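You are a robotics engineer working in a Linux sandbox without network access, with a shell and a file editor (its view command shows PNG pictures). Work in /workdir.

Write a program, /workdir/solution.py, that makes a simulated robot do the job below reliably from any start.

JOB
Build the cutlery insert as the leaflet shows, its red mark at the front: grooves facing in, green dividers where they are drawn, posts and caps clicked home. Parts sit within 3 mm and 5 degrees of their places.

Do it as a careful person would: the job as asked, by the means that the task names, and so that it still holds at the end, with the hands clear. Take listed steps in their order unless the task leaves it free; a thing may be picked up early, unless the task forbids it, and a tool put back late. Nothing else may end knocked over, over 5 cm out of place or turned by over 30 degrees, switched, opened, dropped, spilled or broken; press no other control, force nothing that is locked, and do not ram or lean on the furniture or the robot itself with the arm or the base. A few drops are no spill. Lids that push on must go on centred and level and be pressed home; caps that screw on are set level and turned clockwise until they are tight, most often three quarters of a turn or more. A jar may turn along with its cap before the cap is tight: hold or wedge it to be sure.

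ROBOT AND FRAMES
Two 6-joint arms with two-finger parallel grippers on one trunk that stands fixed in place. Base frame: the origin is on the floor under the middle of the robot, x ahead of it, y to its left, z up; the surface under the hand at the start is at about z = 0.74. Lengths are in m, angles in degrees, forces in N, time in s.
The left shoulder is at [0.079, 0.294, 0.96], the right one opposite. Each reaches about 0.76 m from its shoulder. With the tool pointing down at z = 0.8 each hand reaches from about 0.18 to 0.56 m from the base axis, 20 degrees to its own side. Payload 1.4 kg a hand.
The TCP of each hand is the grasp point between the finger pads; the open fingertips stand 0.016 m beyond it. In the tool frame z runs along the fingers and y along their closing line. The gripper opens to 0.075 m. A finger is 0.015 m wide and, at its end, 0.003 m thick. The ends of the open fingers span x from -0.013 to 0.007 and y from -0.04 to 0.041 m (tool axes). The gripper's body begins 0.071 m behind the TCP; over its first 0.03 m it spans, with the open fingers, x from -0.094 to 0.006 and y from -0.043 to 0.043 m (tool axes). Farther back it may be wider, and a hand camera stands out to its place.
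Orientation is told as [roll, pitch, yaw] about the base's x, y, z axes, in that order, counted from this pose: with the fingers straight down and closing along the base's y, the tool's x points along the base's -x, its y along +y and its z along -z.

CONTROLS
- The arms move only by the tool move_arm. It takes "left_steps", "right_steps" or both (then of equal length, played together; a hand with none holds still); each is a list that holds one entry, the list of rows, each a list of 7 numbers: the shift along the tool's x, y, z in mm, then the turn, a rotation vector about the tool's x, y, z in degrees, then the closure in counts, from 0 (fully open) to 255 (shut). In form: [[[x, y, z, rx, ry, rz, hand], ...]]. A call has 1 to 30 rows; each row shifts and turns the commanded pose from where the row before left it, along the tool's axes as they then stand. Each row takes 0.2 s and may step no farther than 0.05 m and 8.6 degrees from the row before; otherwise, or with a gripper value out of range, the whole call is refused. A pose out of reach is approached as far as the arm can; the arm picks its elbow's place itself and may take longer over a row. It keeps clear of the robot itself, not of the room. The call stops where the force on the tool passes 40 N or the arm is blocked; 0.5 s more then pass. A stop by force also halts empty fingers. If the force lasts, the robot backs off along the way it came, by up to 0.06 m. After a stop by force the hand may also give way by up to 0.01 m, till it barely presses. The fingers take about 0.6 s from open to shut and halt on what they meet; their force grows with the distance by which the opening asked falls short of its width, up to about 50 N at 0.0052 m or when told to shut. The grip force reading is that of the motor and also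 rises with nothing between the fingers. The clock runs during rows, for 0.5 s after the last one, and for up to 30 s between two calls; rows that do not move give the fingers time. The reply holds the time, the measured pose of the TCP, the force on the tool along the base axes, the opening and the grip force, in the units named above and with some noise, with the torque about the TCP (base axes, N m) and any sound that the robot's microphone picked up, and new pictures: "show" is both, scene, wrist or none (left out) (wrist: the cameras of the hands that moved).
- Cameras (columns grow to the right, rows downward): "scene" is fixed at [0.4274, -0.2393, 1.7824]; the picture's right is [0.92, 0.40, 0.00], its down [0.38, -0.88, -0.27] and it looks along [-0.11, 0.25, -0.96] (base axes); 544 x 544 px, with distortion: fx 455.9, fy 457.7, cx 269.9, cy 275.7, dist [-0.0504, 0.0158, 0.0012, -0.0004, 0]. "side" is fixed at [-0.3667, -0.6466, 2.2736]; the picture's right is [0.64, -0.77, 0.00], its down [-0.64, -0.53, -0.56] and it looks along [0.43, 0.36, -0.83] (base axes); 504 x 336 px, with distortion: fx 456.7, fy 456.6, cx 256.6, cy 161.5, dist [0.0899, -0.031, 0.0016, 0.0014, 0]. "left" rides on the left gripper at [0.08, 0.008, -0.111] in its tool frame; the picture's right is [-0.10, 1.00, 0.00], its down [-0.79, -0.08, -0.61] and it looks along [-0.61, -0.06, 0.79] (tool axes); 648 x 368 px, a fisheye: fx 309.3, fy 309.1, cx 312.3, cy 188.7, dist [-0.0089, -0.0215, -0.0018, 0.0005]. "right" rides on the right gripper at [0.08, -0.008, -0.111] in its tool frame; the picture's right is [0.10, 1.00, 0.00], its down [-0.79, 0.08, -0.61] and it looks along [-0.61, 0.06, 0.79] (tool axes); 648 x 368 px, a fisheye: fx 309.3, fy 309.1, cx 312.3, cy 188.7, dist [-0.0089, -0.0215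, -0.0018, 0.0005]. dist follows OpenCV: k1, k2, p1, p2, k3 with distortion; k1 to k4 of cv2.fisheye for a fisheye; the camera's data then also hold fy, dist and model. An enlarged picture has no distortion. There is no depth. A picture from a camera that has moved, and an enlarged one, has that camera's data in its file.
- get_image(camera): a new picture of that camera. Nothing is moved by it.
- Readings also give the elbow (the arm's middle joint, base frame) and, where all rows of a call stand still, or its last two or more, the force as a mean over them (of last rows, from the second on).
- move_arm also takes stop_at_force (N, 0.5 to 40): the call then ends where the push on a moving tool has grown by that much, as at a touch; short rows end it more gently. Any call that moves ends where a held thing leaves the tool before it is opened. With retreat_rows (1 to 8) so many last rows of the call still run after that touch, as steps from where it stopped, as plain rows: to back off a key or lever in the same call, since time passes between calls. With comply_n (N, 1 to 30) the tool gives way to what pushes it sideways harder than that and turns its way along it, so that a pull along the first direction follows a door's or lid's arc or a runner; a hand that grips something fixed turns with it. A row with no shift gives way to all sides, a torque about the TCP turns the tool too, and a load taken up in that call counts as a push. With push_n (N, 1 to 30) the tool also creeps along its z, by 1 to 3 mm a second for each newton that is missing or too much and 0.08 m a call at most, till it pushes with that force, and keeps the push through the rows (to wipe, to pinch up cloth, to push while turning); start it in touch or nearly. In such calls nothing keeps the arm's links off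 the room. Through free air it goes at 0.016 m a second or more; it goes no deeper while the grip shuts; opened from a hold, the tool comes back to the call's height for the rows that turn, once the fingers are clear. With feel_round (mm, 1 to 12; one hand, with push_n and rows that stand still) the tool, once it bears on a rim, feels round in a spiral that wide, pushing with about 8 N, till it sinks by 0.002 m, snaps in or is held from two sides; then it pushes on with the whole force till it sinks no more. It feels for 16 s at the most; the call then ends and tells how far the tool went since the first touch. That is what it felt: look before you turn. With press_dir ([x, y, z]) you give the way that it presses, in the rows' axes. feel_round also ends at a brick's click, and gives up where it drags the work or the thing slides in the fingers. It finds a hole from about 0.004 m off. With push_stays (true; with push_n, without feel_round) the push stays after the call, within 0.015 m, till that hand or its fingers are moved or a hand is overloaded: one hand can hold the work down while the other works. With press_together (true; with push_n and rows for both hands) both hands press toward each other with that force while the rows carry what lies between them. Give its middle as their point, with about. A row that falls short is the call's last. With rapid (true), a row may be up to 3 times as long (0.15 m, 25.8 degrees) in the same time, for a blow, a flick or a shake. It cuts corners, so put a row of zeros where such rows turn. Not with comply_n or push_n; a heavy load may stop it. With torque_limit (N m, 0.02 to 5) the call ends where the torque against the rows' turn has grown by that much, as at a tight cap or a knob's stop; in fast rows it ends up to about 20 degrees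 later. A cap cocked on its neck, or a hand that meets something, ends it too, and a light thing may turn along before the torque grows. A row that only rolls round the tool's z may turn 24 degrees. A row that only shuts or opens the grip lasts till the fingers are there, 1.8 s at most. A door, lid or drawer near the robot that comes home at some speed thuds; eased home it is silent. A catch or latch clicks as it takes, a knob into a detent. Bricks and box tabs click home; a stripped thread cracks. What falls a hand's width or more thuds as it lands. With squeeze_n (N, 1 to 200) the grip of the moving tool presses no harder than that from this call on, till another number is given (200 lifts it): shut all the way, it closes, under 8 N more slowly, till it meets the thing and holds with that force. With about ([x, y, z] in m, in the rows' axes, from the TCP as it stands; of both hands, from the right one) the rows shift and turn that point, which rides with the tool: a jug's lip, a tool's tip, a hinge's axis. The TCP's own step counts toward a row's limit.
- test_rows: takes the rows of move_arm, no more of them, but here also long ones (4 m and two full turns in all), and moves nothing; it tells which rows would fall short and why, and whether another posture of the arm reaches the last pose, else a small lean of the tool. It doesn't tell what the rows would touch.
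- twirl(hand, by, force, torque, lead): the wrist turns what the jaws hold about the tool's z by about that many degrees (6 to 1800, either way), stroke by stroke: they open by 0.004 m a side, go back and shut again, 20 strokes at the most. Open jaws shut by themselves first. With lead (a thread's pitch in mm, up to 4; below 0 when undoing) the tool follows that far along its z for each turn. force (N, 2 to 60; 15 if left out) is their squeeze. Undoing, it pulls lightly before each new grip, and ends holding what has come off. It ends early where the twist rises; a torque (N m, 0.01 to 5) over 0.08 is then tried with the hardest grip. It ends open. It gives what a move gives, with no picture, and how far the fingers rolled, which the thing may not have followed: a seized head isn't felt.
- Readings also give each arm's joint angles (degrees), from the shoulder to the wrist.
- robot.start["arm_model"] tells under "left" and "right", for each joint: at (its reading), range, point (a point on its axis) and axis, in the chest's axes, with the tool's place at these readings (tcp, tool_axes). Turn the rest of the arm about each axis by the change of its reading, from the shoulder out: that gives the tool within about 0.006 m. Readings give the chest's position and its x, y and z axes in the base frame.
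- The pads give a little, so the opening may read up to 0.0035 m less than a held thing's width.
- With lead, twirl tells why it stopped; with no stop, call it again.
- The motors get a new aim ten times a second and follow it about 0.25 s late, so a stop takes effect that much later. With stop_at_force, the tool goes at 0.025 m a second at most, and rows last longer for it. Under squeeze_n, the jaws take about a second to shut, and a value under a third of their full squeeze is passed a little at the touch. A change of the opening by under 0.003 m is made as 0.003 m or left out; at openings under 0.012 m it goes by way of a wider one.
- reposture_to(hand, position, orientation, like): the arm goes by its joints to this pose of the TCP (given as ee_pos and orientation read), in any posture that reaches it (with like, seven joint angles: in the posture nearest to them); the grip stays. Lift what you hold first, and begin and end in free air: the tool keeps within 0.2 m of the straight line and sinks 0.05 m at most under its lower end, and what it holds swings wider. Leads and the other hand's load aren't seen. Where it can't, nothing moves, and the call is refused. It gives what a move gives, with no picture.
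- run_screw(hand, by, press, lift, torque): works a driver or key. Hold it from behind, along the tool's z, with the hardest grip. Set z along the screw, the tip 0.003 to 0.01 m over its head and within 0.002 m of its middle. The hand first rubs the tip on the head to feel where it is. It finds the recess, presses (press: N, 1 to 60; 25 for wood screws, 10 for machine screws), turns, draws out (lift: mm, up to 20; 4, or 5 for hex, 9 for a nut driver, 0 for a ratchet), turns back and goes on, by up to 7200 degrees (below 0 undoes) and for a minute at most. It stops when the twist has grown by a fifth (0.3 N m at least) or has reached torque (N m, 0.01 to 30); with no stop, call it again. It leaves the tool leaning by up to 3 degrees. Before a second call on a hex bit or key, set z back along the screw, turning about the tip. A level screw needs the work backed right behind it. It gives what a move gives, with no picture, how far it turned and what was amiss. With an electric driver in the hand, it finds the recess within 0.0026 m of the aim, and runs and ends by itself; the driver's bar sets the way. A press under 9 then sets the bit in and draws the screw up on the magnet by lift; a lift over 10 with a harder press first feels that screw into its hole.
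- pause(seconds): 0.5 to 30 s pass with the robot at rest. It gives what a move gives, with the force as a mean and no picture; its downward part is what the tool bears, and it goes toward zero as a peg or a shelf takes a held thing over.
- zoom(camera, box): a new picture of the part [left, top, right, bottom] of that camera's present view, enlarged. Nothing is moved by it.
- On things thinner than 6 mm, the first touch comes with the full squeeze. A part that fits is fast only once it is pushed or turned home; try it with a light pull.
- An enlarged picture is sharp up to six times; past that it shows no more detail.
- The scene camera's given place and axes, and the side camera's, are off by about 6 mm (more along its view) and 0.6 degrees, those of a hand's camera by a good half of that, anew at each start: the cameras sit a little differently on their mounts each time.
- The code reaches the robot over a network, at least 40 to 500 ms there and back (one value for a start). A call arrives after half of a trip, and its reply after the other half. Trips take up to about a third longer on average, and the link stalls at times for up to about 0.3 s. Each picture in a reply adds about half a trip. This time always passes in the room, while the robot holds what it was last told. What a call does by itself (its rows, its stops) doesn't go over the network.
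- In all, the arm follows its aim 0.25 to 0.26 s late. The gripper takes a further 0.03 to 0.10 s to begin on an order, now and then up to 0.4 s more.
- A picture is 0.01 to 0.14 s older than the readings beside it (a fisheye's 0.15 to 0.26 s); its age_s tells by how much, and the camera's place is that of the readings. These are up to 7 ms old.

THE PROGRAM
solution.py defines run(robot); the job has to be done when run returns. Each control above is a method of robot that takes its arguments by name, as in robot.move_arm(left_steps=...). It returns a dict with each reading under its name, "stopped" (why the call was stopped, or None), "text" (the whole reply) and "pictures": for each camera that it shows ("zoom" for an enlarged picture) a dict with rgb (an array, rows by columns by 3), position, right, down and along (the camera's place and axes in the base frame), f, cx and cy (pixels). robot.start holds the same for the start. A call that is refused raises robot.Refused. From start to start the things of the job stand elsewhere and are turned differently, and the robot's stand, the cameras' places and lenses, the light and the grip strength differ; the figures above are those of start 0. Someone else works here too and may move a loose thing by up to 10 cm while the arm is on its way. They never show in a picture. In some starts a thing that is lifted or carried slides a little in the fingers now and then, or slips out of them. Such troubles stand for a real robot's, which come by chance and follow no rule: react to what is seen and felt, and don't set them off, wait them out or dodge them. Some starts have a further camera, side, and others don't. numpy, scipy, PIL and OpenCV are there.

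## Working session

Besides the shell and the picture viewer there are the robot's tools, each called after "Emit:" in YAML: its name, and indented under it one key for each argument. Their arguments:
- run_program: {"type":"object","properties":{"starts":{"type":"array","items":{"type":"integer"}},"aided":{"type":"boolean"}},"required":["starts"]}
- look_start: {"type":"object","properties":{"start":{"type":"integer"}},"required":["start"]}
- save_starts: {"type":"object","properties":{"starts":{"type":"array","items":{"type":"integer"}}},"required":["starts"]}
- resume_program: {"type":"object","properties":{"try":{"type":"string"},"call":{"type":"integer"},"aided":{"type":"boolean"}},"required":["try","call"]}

Start 0 reads:
time_s: 0.0
left_ee_pos: [0.3411, 0.2005, 0.9681]
left_orientation: [-0.3, -0.4, -0.1]
left_contact_force: [-0.5, -0.3, 0.2]
left_moment: [0.01, 0.0, 0.02]
left_grip_width: 0.0749
left_finger_force: 0.0
left_joint angles: [17.0, 14.5, 0.0, 90.8, 74.2, 89.9, 16.9]
left_elbow: [0.142, 0.275, 1.2161]
right_ee_pos: [0.2673, -0.0663, 0.9687]
right_orientation: [0.2, -1.0, 0.2]
right_contact_force: [-1.2, -0.3, 0.2]
right_moment: [-0.02, -0.06, -0.01]
right_grip_width: 0.0749
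right_finger_force: 0.2
right_joint angles: [43.2, 14.8, 0.0, 90.3, 74.1, 90.5, 43.0]
right_elbow: [0.124, -0.2401, 1.215]
chest position: [0.0001, -0.0001, 0.9599]
chest axes: [[1.0, 0.0, 0.0], [0.0, 1.0, 0.0], [0.0, 0.0, 1.0]]
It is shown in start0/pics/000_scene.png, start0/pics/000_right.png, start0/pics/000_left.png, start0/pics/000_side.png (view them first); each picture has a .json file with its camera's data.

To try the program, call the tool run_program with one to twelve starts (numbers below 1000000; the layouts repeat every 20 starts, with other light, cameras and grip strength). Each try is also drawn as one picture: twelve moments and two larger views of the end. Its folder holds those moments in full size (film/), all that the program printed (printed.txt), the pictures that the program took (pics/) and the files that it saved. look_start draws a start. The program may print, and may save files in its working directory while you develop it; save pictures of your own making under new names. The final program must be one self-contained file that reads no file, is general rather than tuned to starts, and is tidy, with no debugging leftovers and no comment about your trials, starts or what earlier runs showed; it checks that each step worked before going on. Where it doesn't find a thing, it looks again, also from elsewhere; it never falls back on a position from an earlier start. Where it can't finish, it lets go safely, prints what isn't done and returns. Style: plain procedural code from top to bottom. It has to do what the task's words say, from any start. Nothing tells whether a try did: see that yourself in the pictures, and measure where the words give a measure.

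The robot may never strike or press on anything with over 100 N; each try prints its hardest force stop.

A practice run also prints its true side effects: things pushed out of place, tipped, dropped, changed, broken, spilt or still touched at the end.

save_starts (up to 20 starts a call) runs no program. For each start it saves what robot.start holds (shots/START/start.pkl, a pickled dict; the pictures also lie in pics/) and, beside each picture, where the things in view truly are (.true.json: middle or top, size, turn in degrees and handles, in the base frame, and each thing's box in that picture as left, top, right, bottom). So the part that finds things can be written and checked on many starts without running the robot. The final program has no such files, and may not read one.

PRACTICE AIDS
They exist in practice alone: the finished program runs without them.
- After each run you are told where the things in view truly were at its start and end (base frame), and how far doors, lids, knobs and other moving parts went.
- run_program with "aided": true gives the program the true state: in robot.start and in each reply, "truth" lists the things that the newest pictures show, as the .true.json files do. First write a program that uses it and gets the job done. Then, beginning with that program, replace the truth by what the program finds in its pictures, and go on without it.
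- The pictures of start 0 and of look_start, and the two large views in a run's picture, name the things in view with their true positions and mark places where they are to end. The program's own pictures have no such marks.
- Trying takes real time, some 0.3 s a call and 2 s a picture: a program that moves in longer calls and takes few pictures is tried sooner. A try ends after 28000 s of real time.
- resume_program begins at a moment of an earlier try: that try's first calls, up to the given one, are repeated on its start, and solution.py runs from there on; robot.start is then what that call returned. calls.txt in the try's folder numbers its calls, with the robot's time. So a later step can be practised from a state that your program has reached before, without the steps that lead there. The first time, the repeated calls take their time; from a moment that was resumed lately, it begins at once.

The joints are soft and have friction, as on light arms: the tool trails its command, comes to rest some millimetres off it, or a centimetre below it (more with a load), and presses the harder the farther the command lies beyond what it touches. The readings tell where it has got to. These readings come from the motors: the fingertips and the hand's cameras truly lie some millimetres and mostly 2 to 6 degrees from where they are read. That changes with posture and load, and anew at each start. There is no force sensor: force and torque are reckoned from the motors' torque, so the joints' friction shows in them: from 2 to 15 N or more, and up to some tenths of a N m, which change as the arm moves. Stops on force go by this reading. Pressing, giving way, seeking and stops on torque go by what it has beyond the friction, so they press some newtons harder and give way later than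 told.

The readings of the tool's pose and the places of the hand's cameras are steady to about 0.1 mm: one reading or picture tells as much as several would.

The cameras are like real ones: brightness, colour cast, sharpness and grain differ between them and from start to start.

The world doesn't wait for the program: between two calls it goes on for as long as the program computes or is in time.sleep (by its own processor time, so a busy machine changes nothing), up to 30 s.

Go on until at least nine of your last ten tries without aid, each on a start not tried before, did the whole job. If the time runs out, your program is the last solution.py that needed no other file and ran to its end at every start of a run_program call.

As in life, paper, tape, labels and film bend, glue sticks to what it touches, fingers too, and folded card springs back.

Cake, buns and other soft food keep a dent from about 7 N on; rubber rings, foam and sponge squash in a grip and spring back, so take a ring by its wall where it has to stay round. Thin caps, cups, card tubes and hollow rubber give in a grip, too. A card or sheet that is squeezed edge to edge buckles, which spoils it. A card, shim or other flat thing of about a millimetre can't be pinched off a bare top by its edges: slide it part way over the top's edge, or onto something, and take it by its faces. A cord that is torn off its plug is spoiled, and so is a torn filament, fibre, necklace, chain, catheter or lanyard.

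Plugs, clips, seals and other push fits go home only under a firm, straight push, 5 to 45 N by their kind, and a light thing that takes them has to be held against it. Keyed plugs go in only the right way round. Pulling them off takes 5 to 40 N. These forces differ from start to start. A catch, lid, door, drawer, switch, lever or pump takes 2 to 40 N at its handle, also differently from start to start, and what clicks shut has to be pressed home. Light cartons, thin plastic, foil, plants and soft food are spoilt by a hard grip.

```bash
cd /workdir; ls -laR . | head -50; for f in start0/pics/*.json; do echo $f; cat $f; echo; done; nproc; free -g; python3 -c "import numpy, scipy, cv2, PIL; print(numpy.__version__, scipy.__version__, cv2.__version__, PIL.__version__)"; pip list 2>/dev/null
```

```text
.:
total 16
drwxr-xr-x  4 agent agent 4096 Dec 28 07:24 .
drwxr-xr-x 22 root  root  4096 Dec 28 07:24 ..
drwxr-xr-x  2 agent agent 4096 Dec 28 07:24 pics
drwxr-xr-x  3 agent agent 4096 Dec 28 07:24 start0

./pics:
total 8
drwxr-xr-x 2 agent agent 4096 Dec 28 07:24 .
drwxr-xr-x 4 agent agent 4096 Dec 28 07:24 ..

./start0:
total 12
drwxr-xr-x 3 agent agent 4096 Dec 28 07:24 .
drwxr-xr-x 4 agent agent 4096 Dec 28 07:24 ..
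drwxr-xr-x 2 agent agent 4096 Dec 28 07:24 pics

./start0/pics:
total 1540
drwxr-xr-x 2 agent agent   4096 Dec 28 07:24 .
drwxr-xr-x 3 agent agent   4096 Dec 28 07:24 ..
-rw-r--r-- 1 agent agent    278 Jan  1  1970 000_left.json
-rw-r--r-- 1 agent agent 397146 Jan  1  1970 000_left.png
-rw-r--r-- 1 agent agent    277 Jan  1  1970 000_right.json
-rw-r--r-- 1 agent agent 361844 Jan  1  1970 000_right.png
-rw-r--r-- 1 agent agent    276 Jan  1  1970 000_scene.json
-rw-r--r-- 1 agent agent 487960 Jan  1  1970 000_scene.png
-rw-r--r-- 1 agent agent    275 Jan  1  1970 000_side.json
-rw-r--r-- 1 agent agent 298667 Jan  1  1970 000_side.png
start0/pics/000_left.json
{"position": [0.2602, 0.2089, 1.0791], "right": [0.0984, 0.9951, -0.0058], "down": [0.7817, -0.0737, 0.6193], "along": [0.6159, -0.0654, -0.7851], "f": 309.3, "cx": 312.3, "cy": 188.7, "fy": 309.1, "dist": [-0.0089, -0.0215, -0.0018, 0.0005], "model": "fisheye", "age_s": 0.181}
start0/pics/000_right.json
{"position": [0.1846, -0.0756, 1.0785], "right": [-0.1008, 0.9949, 0.0001], "down": [0.7745, 0.0783, 0.6277], "along": [0.6245, 0.0634, -0.7785], "f": 309.3, "cx": 312.3, "cy": 188.7, "fy": 309.1, "dist": [-0.0089, -0.0215, -0.0018, 0.0005], "model": "fisheye", "age_s": 0.199}
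start0/pics/000_scene.json
{"position": [0.4274, -0.2393, 1.7824], "right": [0.9181, 0.3964, 0.0], "down": [0.3813, -0.883, -0.2737], "along": [-0.1085, 0.2513, -0.9618], "f": 455.9, "cx": 269.9, "cy": 275.7, "fy": 457.7, "dist": [-0.0504, 0.0158, 0.0012, -0.0004, 0], "model": "radial", "age_s": 0.067}
start0/pics/000_side.json
{"position": [-0.3667, -0.6466, 2.2736], "right": [0.6352, -0.7723, 0.0], "down": [-0.6395, -0.526, -0.5606], "along": [0.433, 0.3561, -0.8281], "f": 456.7, "cx": 256.6, "cy": 161.5, "fy": 456.6, "dist": [0.0899, -0.031, 0.0016, 0.0014, 0], "model": "radial", "age_s": 0.112}
2
               total        used        free      shared  buff/cache   available
Mem:               3           0           3           0           0           3
Swap:              0           0           0
2.3.5 1.16.1 4.12.0 12.3.0
```

View /workdir/start0/pics/000_scene.png

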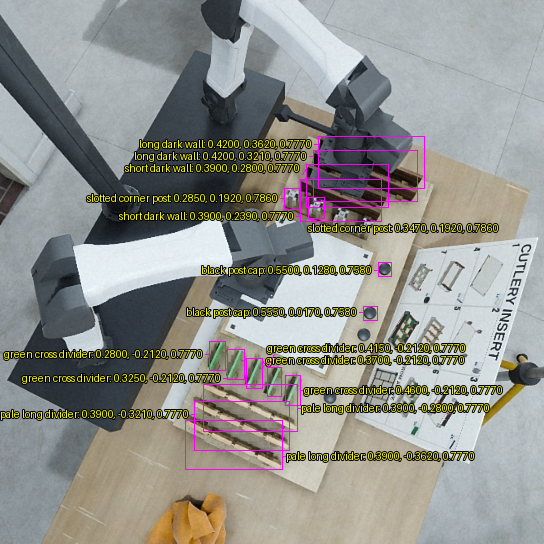

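View /workdir/start0/pics/000_right.png

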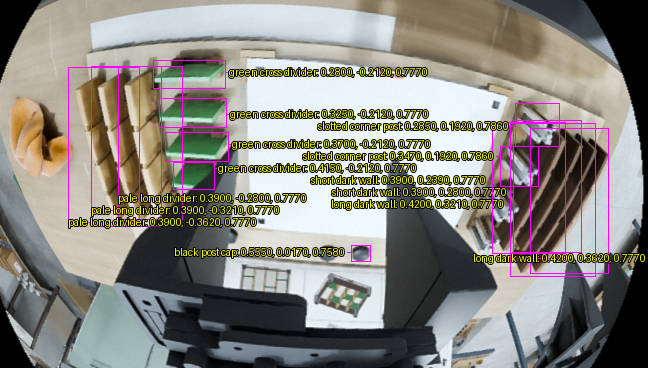

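View /workdir/start0/pics/000_left.png

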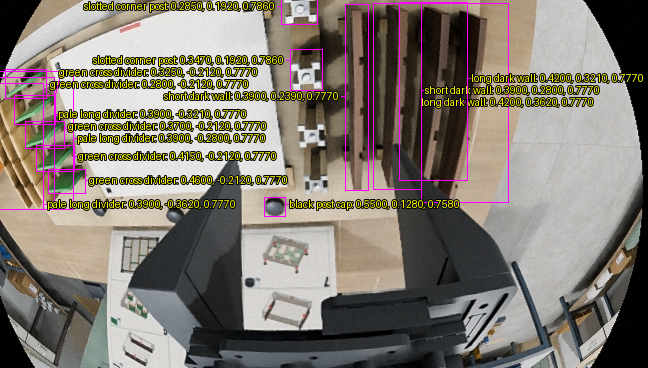

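View /workdir/start0/pics/000_side.png

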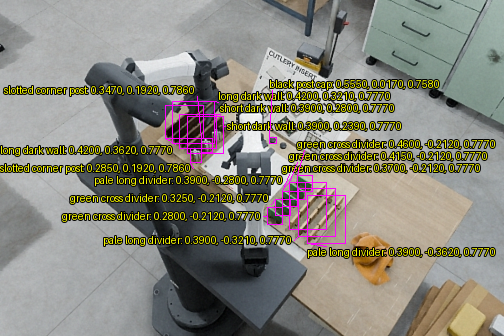

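Emit:
save_starts:
  starts: [0,1,2,3,4,5,6,7,8,9,10,11,12,13,14,15,16,17,18,19]

```text
shots/0: start.pkl, pics/000_scene.true.json, pics/000_right.true.json, pics/000_left.true.json, pics/000_side.true.json
shots/1: start.pkl, pics/000_scene.true.json, pics/000_right.true.json, pics/000_left.true.json, pics/000_side.true.json
shots/2: start.pkl, pics/000_scene.true.json, pics/000_right.true.json, pics/000_left.true.json, pics/000_side.true.json
shots/3: start.pkl, pics/000_scene.true.json, pics/000_right.true.json, pics/000_left.true.json, pics/000_side.true.json
shots/4: start.pkl, pics/000_scene.true.json, pics/000_right.true.json, pics/000_left.true.json, pics/000_side.true.json
shots/5: start.pkl, pics/000_scene.true.json, pics/000_right.true.json, pics/000_left.true.json, pics/000_side.true.json
shots/6: start.pkl, pics/000_scene.true.json, pics/000_right.true.json, pics/000_left.true.json, pics/000_side.true.json
shots/7: start.pkl, pics/000_scene.true.json, pics/000_right.true.json, pics/000_left.true.json, pics/000_side.true.json
shots/8: start.pkl, pics/000_scene.true.json, pics/000_right.true.json, pics/000_left.true.json, pics/000_side.true.json
shots/9: start.pkl, pics/000_scene.true.json, pics/000_right.true.json, pics/000_left.true.json, pics/000_side.true.json
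shots/10: start.pkl, pics/000_scene.true.json, pics/000_right.true.json, pics/000_left.true.json, pics/000_side.true.json
shots/11: start.pkl, pics/000_scene.true.json, pics/000_right.true.json, pics/000_left.true.json, pics/000_side.true.json
shots/12: start.pkl, pics/000_scene.true.json, pics/000_right.true.json, pics/000_left.true.json, pics/000_side.true.json
shots/13: start.pkl, pics/000_scene.true.json, pics/000_right.true.json, pics/000_left.true.json, pics/000_side.true.json
shots/14: start.pkl, pics/000_scene.true.json, pics/000_right.true.json, pics/000_left.true.json, pics/000_side.true.json
shots/15: start.pkl, pics/000_scene.true.json, pics/000_right.true.json, pics/000_left.true.json, pics/000_side.true.json
shots/16: start.pkl, pics/000_scene.true.json, pics/000_right.true.json, pics/000_left.true.json, pics/000_side.true.json
shots/17: start.pkl, pics/000_scene.true.json, pics/000_right.true.json, pics/000_left.true.json, pics/000_side.true.json
shots/18: start.pkl, pics/000_scene.true.json, pics/000_right.true.json, pics/000_left.true.json, pics/000_side.true.json
shots/19: start.pkl, pics/000_scene.true.json, pics/000_right.true.json, pics/000_left.true.json, pics/000_side.true.json
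```

```bash
cd /workdir; ls -R shots/0; python3 - <<'E'
import pickle,json
s=pickle.load(open('shots/0/start.pkl','rb'))
for k,v in s.items():
    if k=='pictures':
        for c,p in v.items(): print(c,{a:(b if a!='rgb' else b.shape) for a,b in p.items()})
    else: print(k,':',v)
E
cat shots/0/pics/000_scene.true.json
```

```text
shots/0:
pics
start.pkl

shots/0/pics:
000_left.json
000_left.png
000_left.true.json
000_right.json
000_right.png
000_right.true.json
000_scene.json
000_scene.png
000_scene.true.json
000_side.json
000_side.png
000_side.true.json
stopped : None
text : time_s: 0.0
left_ee_pos: [0.3411, 0.2005, 0.9681]
left_orientation: [-0.3, -0.4, -0.1]
left_contact_force: [-0.5, -0.3, 0.2]
left_moment: [0.01, 0.0, 0.02]
left_grip_width: 0.0749
left_finger_force: 0.0
left_joint angles: [17.0, 14.5, 0.0, 90.8, 74.2, 89.9, 16.9]
left_elbow: [0.142, 0.275, 1.2161]
right_ee_pos: [0.2673, -0.0663, 0.9687]
right_orientation: [0.2, -1.0, 0.2]
right_contact_force: [-1.2, -0.3, 0.2]
right_moment: [-0.02, -0.06, -0.01]
right_grip_width: 0.0749
right_finger_force: 0.2
right_joint angles: [43.2, 14.8, 0.0, 90.3, 74.1, 90.5, 43.0]
right_elbow: [0.124, -0.2401, 1.215]
chest position: [0.0001, -0.0001, 0.9599]
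chest axes: [[1.0, 0.0, 0.0], [0.0, 1.0, 0.0], [0.0, 0.0, 1.0]]
time_s : 0.0
left_ee_pos : [0.3411, 0.2005, 0.9681]
left_orientation : [-0.3, -0.4, -0.1]
left_contact_force : [-0.5, -0.3, 0.2]
left_moment : [0.01, 0.0, 0.02]
left_grip_width : 0.0749
left_finger_force : 0.0
left_joint angles : [17.0, 14.5, 0.0, 90.8, 74.2, 89.9, 16.9]
left_elbow : [0.142, 0.275, 1.2161]
right_ee_pos : [0.2673, -0.0663, 0.9687]
right_orientation : [0.2, -1.0, 0.2]
right_contact_force : [-1.2, -0.3, 0.2]
right_moment : [-0.02, -0.06, -0.01]
right_grip_width : 0.0749
right_finger_force : 0.2
right_joint angles : [43.2, 14.8, 0.0, 90.3, 74.1, 90.5, 43.0]
right_elbow : [0.124, -0.2401, 1.215]
chest position : [0.0001, -0.0001, 0.9599]
chest axes : [[1.0, 0.0, 0.0], [0.0, 1.0, 0.0], [0.0, 0.0, 1.0]]
scene {'position': array([ 0.4274, -0.2393,  1.7824]), 'right': array([0.9181, 0.3964, 0.    ]), 'down': array([ 0.3813, -0.883 , -0.2737]), 'along': array([-0.1085,  0.2513, -0.9618]), 'f': 455.9, 'cx': 269.9, 'cy': 275.7, 'fy': 457.7, 'dist': array([-0.0504,  0.0158,  0.0012, -0.0004,  0.    ]), 'model': 'radial', 'age_s': 0.067, 'rgb': (544, 544, 3)}
right {'position': array([ 0.1846, -0.0756,  1.0785]), 'right': array([-1.008e-01,  9.949e-01,  1.000e-04]), 'down': array([0.7745, 0.0783, 0.6277]), 'along': array([ 0.6245,  0.0634, -0.7785]), 'f': 309.3, 'cx': 312.3, 'cy': 188.7, 'fy': 309.1, 'dist': array([-0.0089, -0.0215, -0.0018,  0.0005]), 'model': 'fisheye', 'age_s': 0.199, 'rgb': (368, 648, 3)}
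left {'position': array([0.2602, 0.2089, 1.0791]), 'right': array([ 0.0984,  0.9951, -0.0058]), 'down': array([ 0.7817, -0.0737,  0.6193]), 'along': array([ 0.6159, -0.0654, -0.7851]), 'f': 309.3, 'cx': 312.3, 'cy': 188.7, 'fy': 309.1, 'dist': array([-0.0089, -0.0215, -0.0018,  0.0005]), 'model': 'fisheye', 'age_s': 0.181, 'rgb': (368, 648, 3)}
side {'position': array([-0.3667, -0.6466,  2.2736]), 'right': array([ 0.6352, -0.7723,  0.    ]), 'down': array([-0.6395, -0.526 , -0.5606]), 'along': array([ 0.433 ,  0.3561, -0.8281]), 'f': 456.7, 'cx': 256.6, 'cy': 161.5, 'fy': 456.6, 'dist': array([ 0.0899, -0.031 ,  0.0016,  0.0014,  0.    ]), 'model': 'radial', 'age_s': 0.112, 'rgb': (336, 504, 3)}
arm_model : {'left': {'at': [17.0, 14.48, 0.0, 90.85, 74.22, 89.86, 16.93], 'range': [[-148.0, 173.0], [-88.0, 118.0], [0.0, 0.0], [2.0, 175.0], [-88.0, 88.0], [2.0, 178.0], [-118.0, 118.0]], 'point': [[0.06, 0.3, -0.0409], [0.0791, 0.2941, 0.0], [0.0791, 0.2941, 0.0], [0.1423, 0.2748, 0.2556], [0.3834, 0.2011, 0.2487], [0.4217, 0.1894, 0.175], [0.3842, 0.2008, 0.1394]], 'axis': [[0.0, 0.0, -1.0], [0.2923, 0.9563, 0.0], [0.0, 0.0, 0.0], [0.2923, 0.9563, 0.0], [0.2923, 0.9563, 0.0], [0.9563, -0.2923, 0.0079], [-0.0069, 0.0046, 1.0]], 'slides': [False, False, False, False, False, False, False], 'tcp': [0.3411, 0.2003, 0.0081], 'tool_axes': [[-1.0, 0.0013, -0.0069], [0.0013, 1.0, -0.0046], [0.0069, -0.0046, -1.0]]}, 'right': {'at': [43.15, 14.75, 0.0, 90.25, 74.1, 90.53, 42.98], 'range': [[-148.0, 173.0], [-88.0, 118.0], [0.0, 0.0], [2.0, 175.0], [-88.0, 88.0], [2.0, 178.0], [-118.0, 118.0]], 'point': [[0.06, -0.3, -0.0409], [0.0746, -0.2863, 0.0], [0.0746, -0.2863, 0.0], [0.1236, -0.2403, 0.2553], [0.3076, -0.0678, 0.2498], [0.3373, -0.04, 0.1764], [0.3091, -0.0669, 0.1405]], 'axis':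 [[0.0, 0.0, 1.0], [-0.684, 0.7295, 0.0], [0.0, 0.0, 0.0], [-0.684, 0.7295, 0.0], [-0.684, 0.7295, 0.0], [-0.7294, -0.6839, -0.0157], [0.0178, 0.0039, -0.9998]], 'slides': [False, False, False, False, False, False, False], 'tcp': [0.2674, -0.0665, 0.0088], 'tool_axes': [[-0.9998, -0.003, -0.0178], [-0.0031, 1.0, 0.0039], [0.0178, 0.0039, -0.9998]]}}
{"time_s": 0.0, "things": [{"name": "long dark wall", "centre": [0.42, 0.362, 0.777], "size": [0.261, 0.01, 0.05], "yaw": 0.0, "tilt": 0, "foot_top_z": [0.752, 0.802], "box": [318, 136, 424, 188]}, {"name": "short dark wall", "centre": [0.39, 0.28, 0.777], "size": [0.201, 0.01, 0.05], "yaw": 0.0, "tilt": 0, "foot_top_z": [0.752, 0.802], "box": [306, 164, 388, 207]}, {"name": "long dark wall", "centre": [0.42, 0.321, 0.777], "size": [0.261, 0.01, 0.05], "yaw": 0.0, "tilt": 0, "foot_top_z": [0.752, 0.802], "box": [313, 150, 417, 201]}, {"name": "short dark wall", "centre": [0.39, 0.239, 0.777], "size": [0.201, 0.01, 0.05], "yaw": 0.0, "tilt": 0, "foot_top_z": [0.752, 0.802], "box": [300, 179, 381, 221]}, {"name": "pale long divider", "centre": [0.39, -0.28, 0.777], "size": [0.213, 0.01, 0.05], "yaw": 0.0, "tilt": 0, "foot_top_z": [0.752, 0.802], "box": [203, 384, 297, 431]}, {"name": "pale long divider", "centre": [0.39, -0.321, 0.777], "size": [0.213, 0.01, 0.05], "yaw": 0.0, "tilt": 0, "foot_top_z": [0.752, 0.802], "box": [194, 401, 289, 450]}, {"name": "pale long divider", "centre": [0.39, -0.362, 0.777], "size": [0.213, 0.01, 0.05], "yaw": 0.0, "tilt": 0, "foot_top_z": [0.752, 0.802], "box": [185, 420, 282, 469]}, {"name": "green cross divider", "centre": [0.28, -0.212, 0.777], "size": [0.064, 0.006, 0.05], "yaw": -90.0, "tilt": 0, "foot_top_z": [0.752, 0.802], "box": [209, 341, 225, 370]}, {"name": "green cross divider", "centre":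 [0.325, -0.212, 0.777], "size": [0.064, 0.006, 0.05], "yaw": -90.0, "tilt": 0, "foot_top_z": [0.752, 0.802], "box": [227, 349, 244, 379]}, {"name": "green cross divider", "centre": [0.37, -0.212, 0.777], "size": [0.064, 0.006, 0.05], "yaw": -90.0, "tilt": 0, "foot_top_z": [0.752, 0.802], "box": [246, 358, 262, 388]}, {"name": "green cross divider", "centre": [0.415, -0.212, 0.777], "size": [0.064, 0.006, 0.05], "yaw": -90.0, "tilt": 0, "foot_top_z": [0.752, 0.802], "box": [267, 367, 281, 396]}, {"name": "green cross divider", "centre": [0.46, -0.212, 0.777], "size": [0.064, 0.006, 0.05], "yaw": -90.0, "tilt": 0, "foot_top_z": [0.752, 0.802], "box": [285, 375, 300, 405]}, {"name": "slotted corner post", "centre": [0.285, 0.192, 0.786], "size": [0.026, 0.026, 0.066], "yaw": -90.0, "tilt": 0, "foot_top_z": [0.753, 0.819], "box": [284, 188, 299, 209]}, {"name": "black post cap", "centre": [0.55, 0.128, 0.758], "size": [0.028, 0.028, 0.012], "yaw": -60.0, "tilt": 0, "foot_top_z": [0.752, 0.764], "box": [378, 262, 391, 276]}, {"name": "slotted corner post", "centre": [0.347, 0.192, 0.786], "size": [0.026, 0.026, 0.066], "yaw": -90.0, "tilt": 0, "foot_top_z": [0.753, 0.819], "box": [308, 197, 324, 218]}, {"name": "black post cap", "centre": [0.555, 0.017, 0.758], "size": [0.028, 0.028, 0.012], "yaw": -69.0, "tilt": 0, "foot_top_z": [0.752, 0.764], "box": [363, 306, 377, 320]}]}
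```

```bash
cd /workdir; mkdir -p v; python3 - <<'E'
import pickle,json,cv2,numpy as np
ims=[]
for i in range(20):
    s=pickle.load(open(f'shots/{i}/start.pkl','rb'))
    im=s['pictures']['scene']['rgb'][:,:,::-1].copy()
    cv2.putText(im,str(i),(5,30),0,1,(0,0,255),2)
    ims.append(im)
    print(i,s['left_ee_pos'],s['right_ee_pos'],s['left_orientation'],s['pictures']['scene']['position'],s['pictures']['scene']['f'],s['pictures']['scene']['rgb'].shape,s['pictures']['left']['rgb'].shape,s['pictures']['left']['f'],s['pictures']['right']['f'],list(s['pictures']), s['chest position'])
for k in range(0,20,6):
    a=ims[k:k+6]
    while len(a)<6: a.append(np.zeros_like(a[0]))
    a=[cv2.resize(x,(544,544)) for x in a]
    cv2.imwrite(f'v/sc{k}.png',np.vstack([np.hstack(a[:3]),np.hstack(a[3:])]))
E
```

```text
0 [0.3411, 0.2005, 0.9681] [0.2673, -0.0663, 0.9687] [-0.3, -0.4, -0.1] [ 0.4274 -0.2393  1.7824] 455.9 (544, 544, 3) (368, 648, 3) 309.3 309.3 ['scene', 'right', 'left', 'side'] [0.0001, -0.0001, 0.9599]
1 [0.3037, 0.1355, 0.9688] [0.3069, -0.1272, 0.9684] [-1.1, -0.3, -0.4] [0.6178 0.2417 1.7518] 474.4 (544, 544, 3) (368, 648, 3) 309.3 309.3 ['scene', 'right', 'left', 'side'] [-0.0, -0.0, 0.96]
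2 [0.2998, 0.2583, 1.0237] [0.2904, -0.4146, 0.9658] [-0.6, -0.8, 0.1] [ 0.482  -0.0225  1.8556] 489.8 (544, 544, 3) (368, 648, 3) 309.3 309.3 ['scene', 'right', 'left', 'side'] [0.0001, 0.0001, 0.9601]
3 [0.2896, 0.164, 1.0314] [0.3232, -0.0896, 0.9688] [-0.7, 0.1, -0.1] [ 0.2331 -0.3323  1.7431] 475.0 (544, 544, 3) (368, 648, 3) 309.3 309.3 ['scene', 'right', 'left', 'side'] [-0.0, -0.0001, 0.96]
4 [0.3076, 0.1371, 0.9682] [0.2765, -0.4425, 0.9654] [0.2, -0.9, -0.1] [0.0768 0.32   2.1171] 672.0 (544, 544, 3) (368, 648, 3) 309.3 309.3 ['scene', 'right', 'left', 'side'] [-0.0002, 0.0002, 0.96]
5 [0.3411, 0.2854, 0.9684] [0.2942, -0.4173, 0.9675] [0.7, -0.5, -0.1] [ 0.2037 -0.0882  1.8458] 505.6 (544, 544, 3) (368, 648, 3) 309.3 309.3 ['scene', 'right', 'left', 'side'] [-0.0001, -0.0001, 0.9602]
6 [0.3029, 0.1342, 0.9694] [0.2746, -0.4409, 0.9664] [-0.2, 0.6, -0.2] [ 0.6393 -0.2175  1.7928] 511.8 (544, 544, 3) (368, 648, 3) 309.3 309.3 ['scene', 'right', 'left', 'side'] [-0.0, -0.0, 0.96]
7 [0.3426, 0.2024, 0.9686] [0.29, -0.4136, 0.9662] [0.5, -0.9, 0.0] [ 0.1639 -0.2831  1.7884] 520.9 (544, 544, 3) (368, 648, 3) 309.3 309.3 ['scene', 'right', 'left', 'side'] [-0.0001, -0.0, 0.9601]
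8 [0.2331, 0.4982, 0.9664] [0.2876, -0.4253, 0.9644] [0.3, -0.1, 0.3] [ 0.2693 -0.1302  1.8608] 540.5 (544, 544, 3) (368, 648, 3) 309.3 309.3 ['scene', 'right', 'left', 'side'] [0.0, -0.0002, 0.96]
9 [0.3404, 0.2057, 0.968] [0.2915, -0.4145, 0.9655] [-0.5, -1.1, 0.1] [ 0.3491 -0.2837  2.1802] 674.4 (544, 544, 3) (368, 648, 3) 309.3 309.3 ['scene', 'right', 'left', 'side'] [-0.0001, -0.0001, 0.96]
10 [0.2283, 0.4948, 1.0145] [0.2864, -0.4247, 0.9646] [0.9, 0.4, 0.3] [ 0.2758 -0.2826  1.8258] 531.1 (544, 544, 3) (368, 648, 3) 309.3 309.3 ['scene', 'right', 'left', 'side'] [0.0001, 0.0, 0.9599]
11 [0.2514, 0.4803, 1.0276] [0.2747, -0.4455, 0.9947] [0.6, -0.3, 0.3] [ 0.1192 -0.3801  2.135 ] 688.6 (544, 544, 3) (368, 648, 3) 309.3 309.3 ['scene', 'right', 'left', 'side'] [0.0, 0.0001, 0.9599]
12 [0.2844, 0.1748, 0.9947] [0.2914, -0.4138, 0.967] [-0.6, -0.2, 0.0] [0.2304 0.269  1.8114] 504.2 (544, 544, 3) (368, 648, 3) 309.3 309.3 ['scene', 'right', 'left', 'side'] [-0.0001, 0.0, 0.96]
13 [0.3467, 0.1937, 0.9681] [0.2692, -0.0546, 0.9695] [0.6, -0.7, 0.0] [ 0.5947 -0.2096  2.1228] 678.2 (544, 544, 3) (368, 648, 3) 309.3 309.3 ['scene', 'right', 'left', 'side'] [-0.0001, 0.0, 0.9598]
14 [0.2267, 0.5034, 0.9669] [0.3234, -0.0908, 0.9687] [1.0, 1.0, 0.1] [0.6156 0.0246 2.1737] 670.9 (544, 544, 3) (368, 648, 3) 309.3 309.3 ['scene', 'right', 'left', 'side'] [-0.0001, 0.0, 0.9599]
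15 [0.337, 0.2102, 0.9683] [0.2922, -0.4174, 0.9649] [0.1, -0.7, 0.0] [ 0.0728 -0.1064  2.1732] 688.6 (544, 544, 3) (368, 648, 3) 309.3 309.3 ['scene', 'right', 'left', 'side'] [0.0002, 0.0001, 0.96]
16 [0.2861, 0.1705, 0.9926] [0.2742, -0.4464, 0.9663] [-0.8, -0.1, 0.0] [ 0.2528 -0.1199  1.8237] 527.9 (544, 544, 3) (368, 648, 3) 309.3 309.3 ['scene', 'right', 'left', 'side'] [-0.0, 0.0001, 0.96]
17 [0.3279, 0.2269, 0.9697] [0.2747, -0.0289, 0.9695] [-0.8, -1.8, 0.0] [ 0.5263 -0.2263  2.1232] 672.3 (544, 544, 3) (368, 648, 3) 309.3 309.3 ['scene', 'right', 'left', 'side'] [0.0001, 0.0, 0.9602]
18 [0.278, 0.1881, 1.0158] [0.2913, -0.4166, 0.9649] [0.2, -0.8, -0.1] [0.1872 0.3261 1.7868] 514.3 (544, 544, 3) (368, 648, 3) 309.3 309.3 ['scene', 'right', 'left', 'side'] [-0.0001, -0.0, 0.9601]
19 [0.2883, 0.1704, 0.9992] [0.2876, -0.4206, 0.9661] [-0.6, -0.4, -0.1] [0.5154 0.0261 1.8604] 487.6 (544, 544, 3) (368, 648, 3) 309.3 309.3 ['scene', 'right', 'left', 'side'] [0.0001, -0.0003, 0.9598]
```

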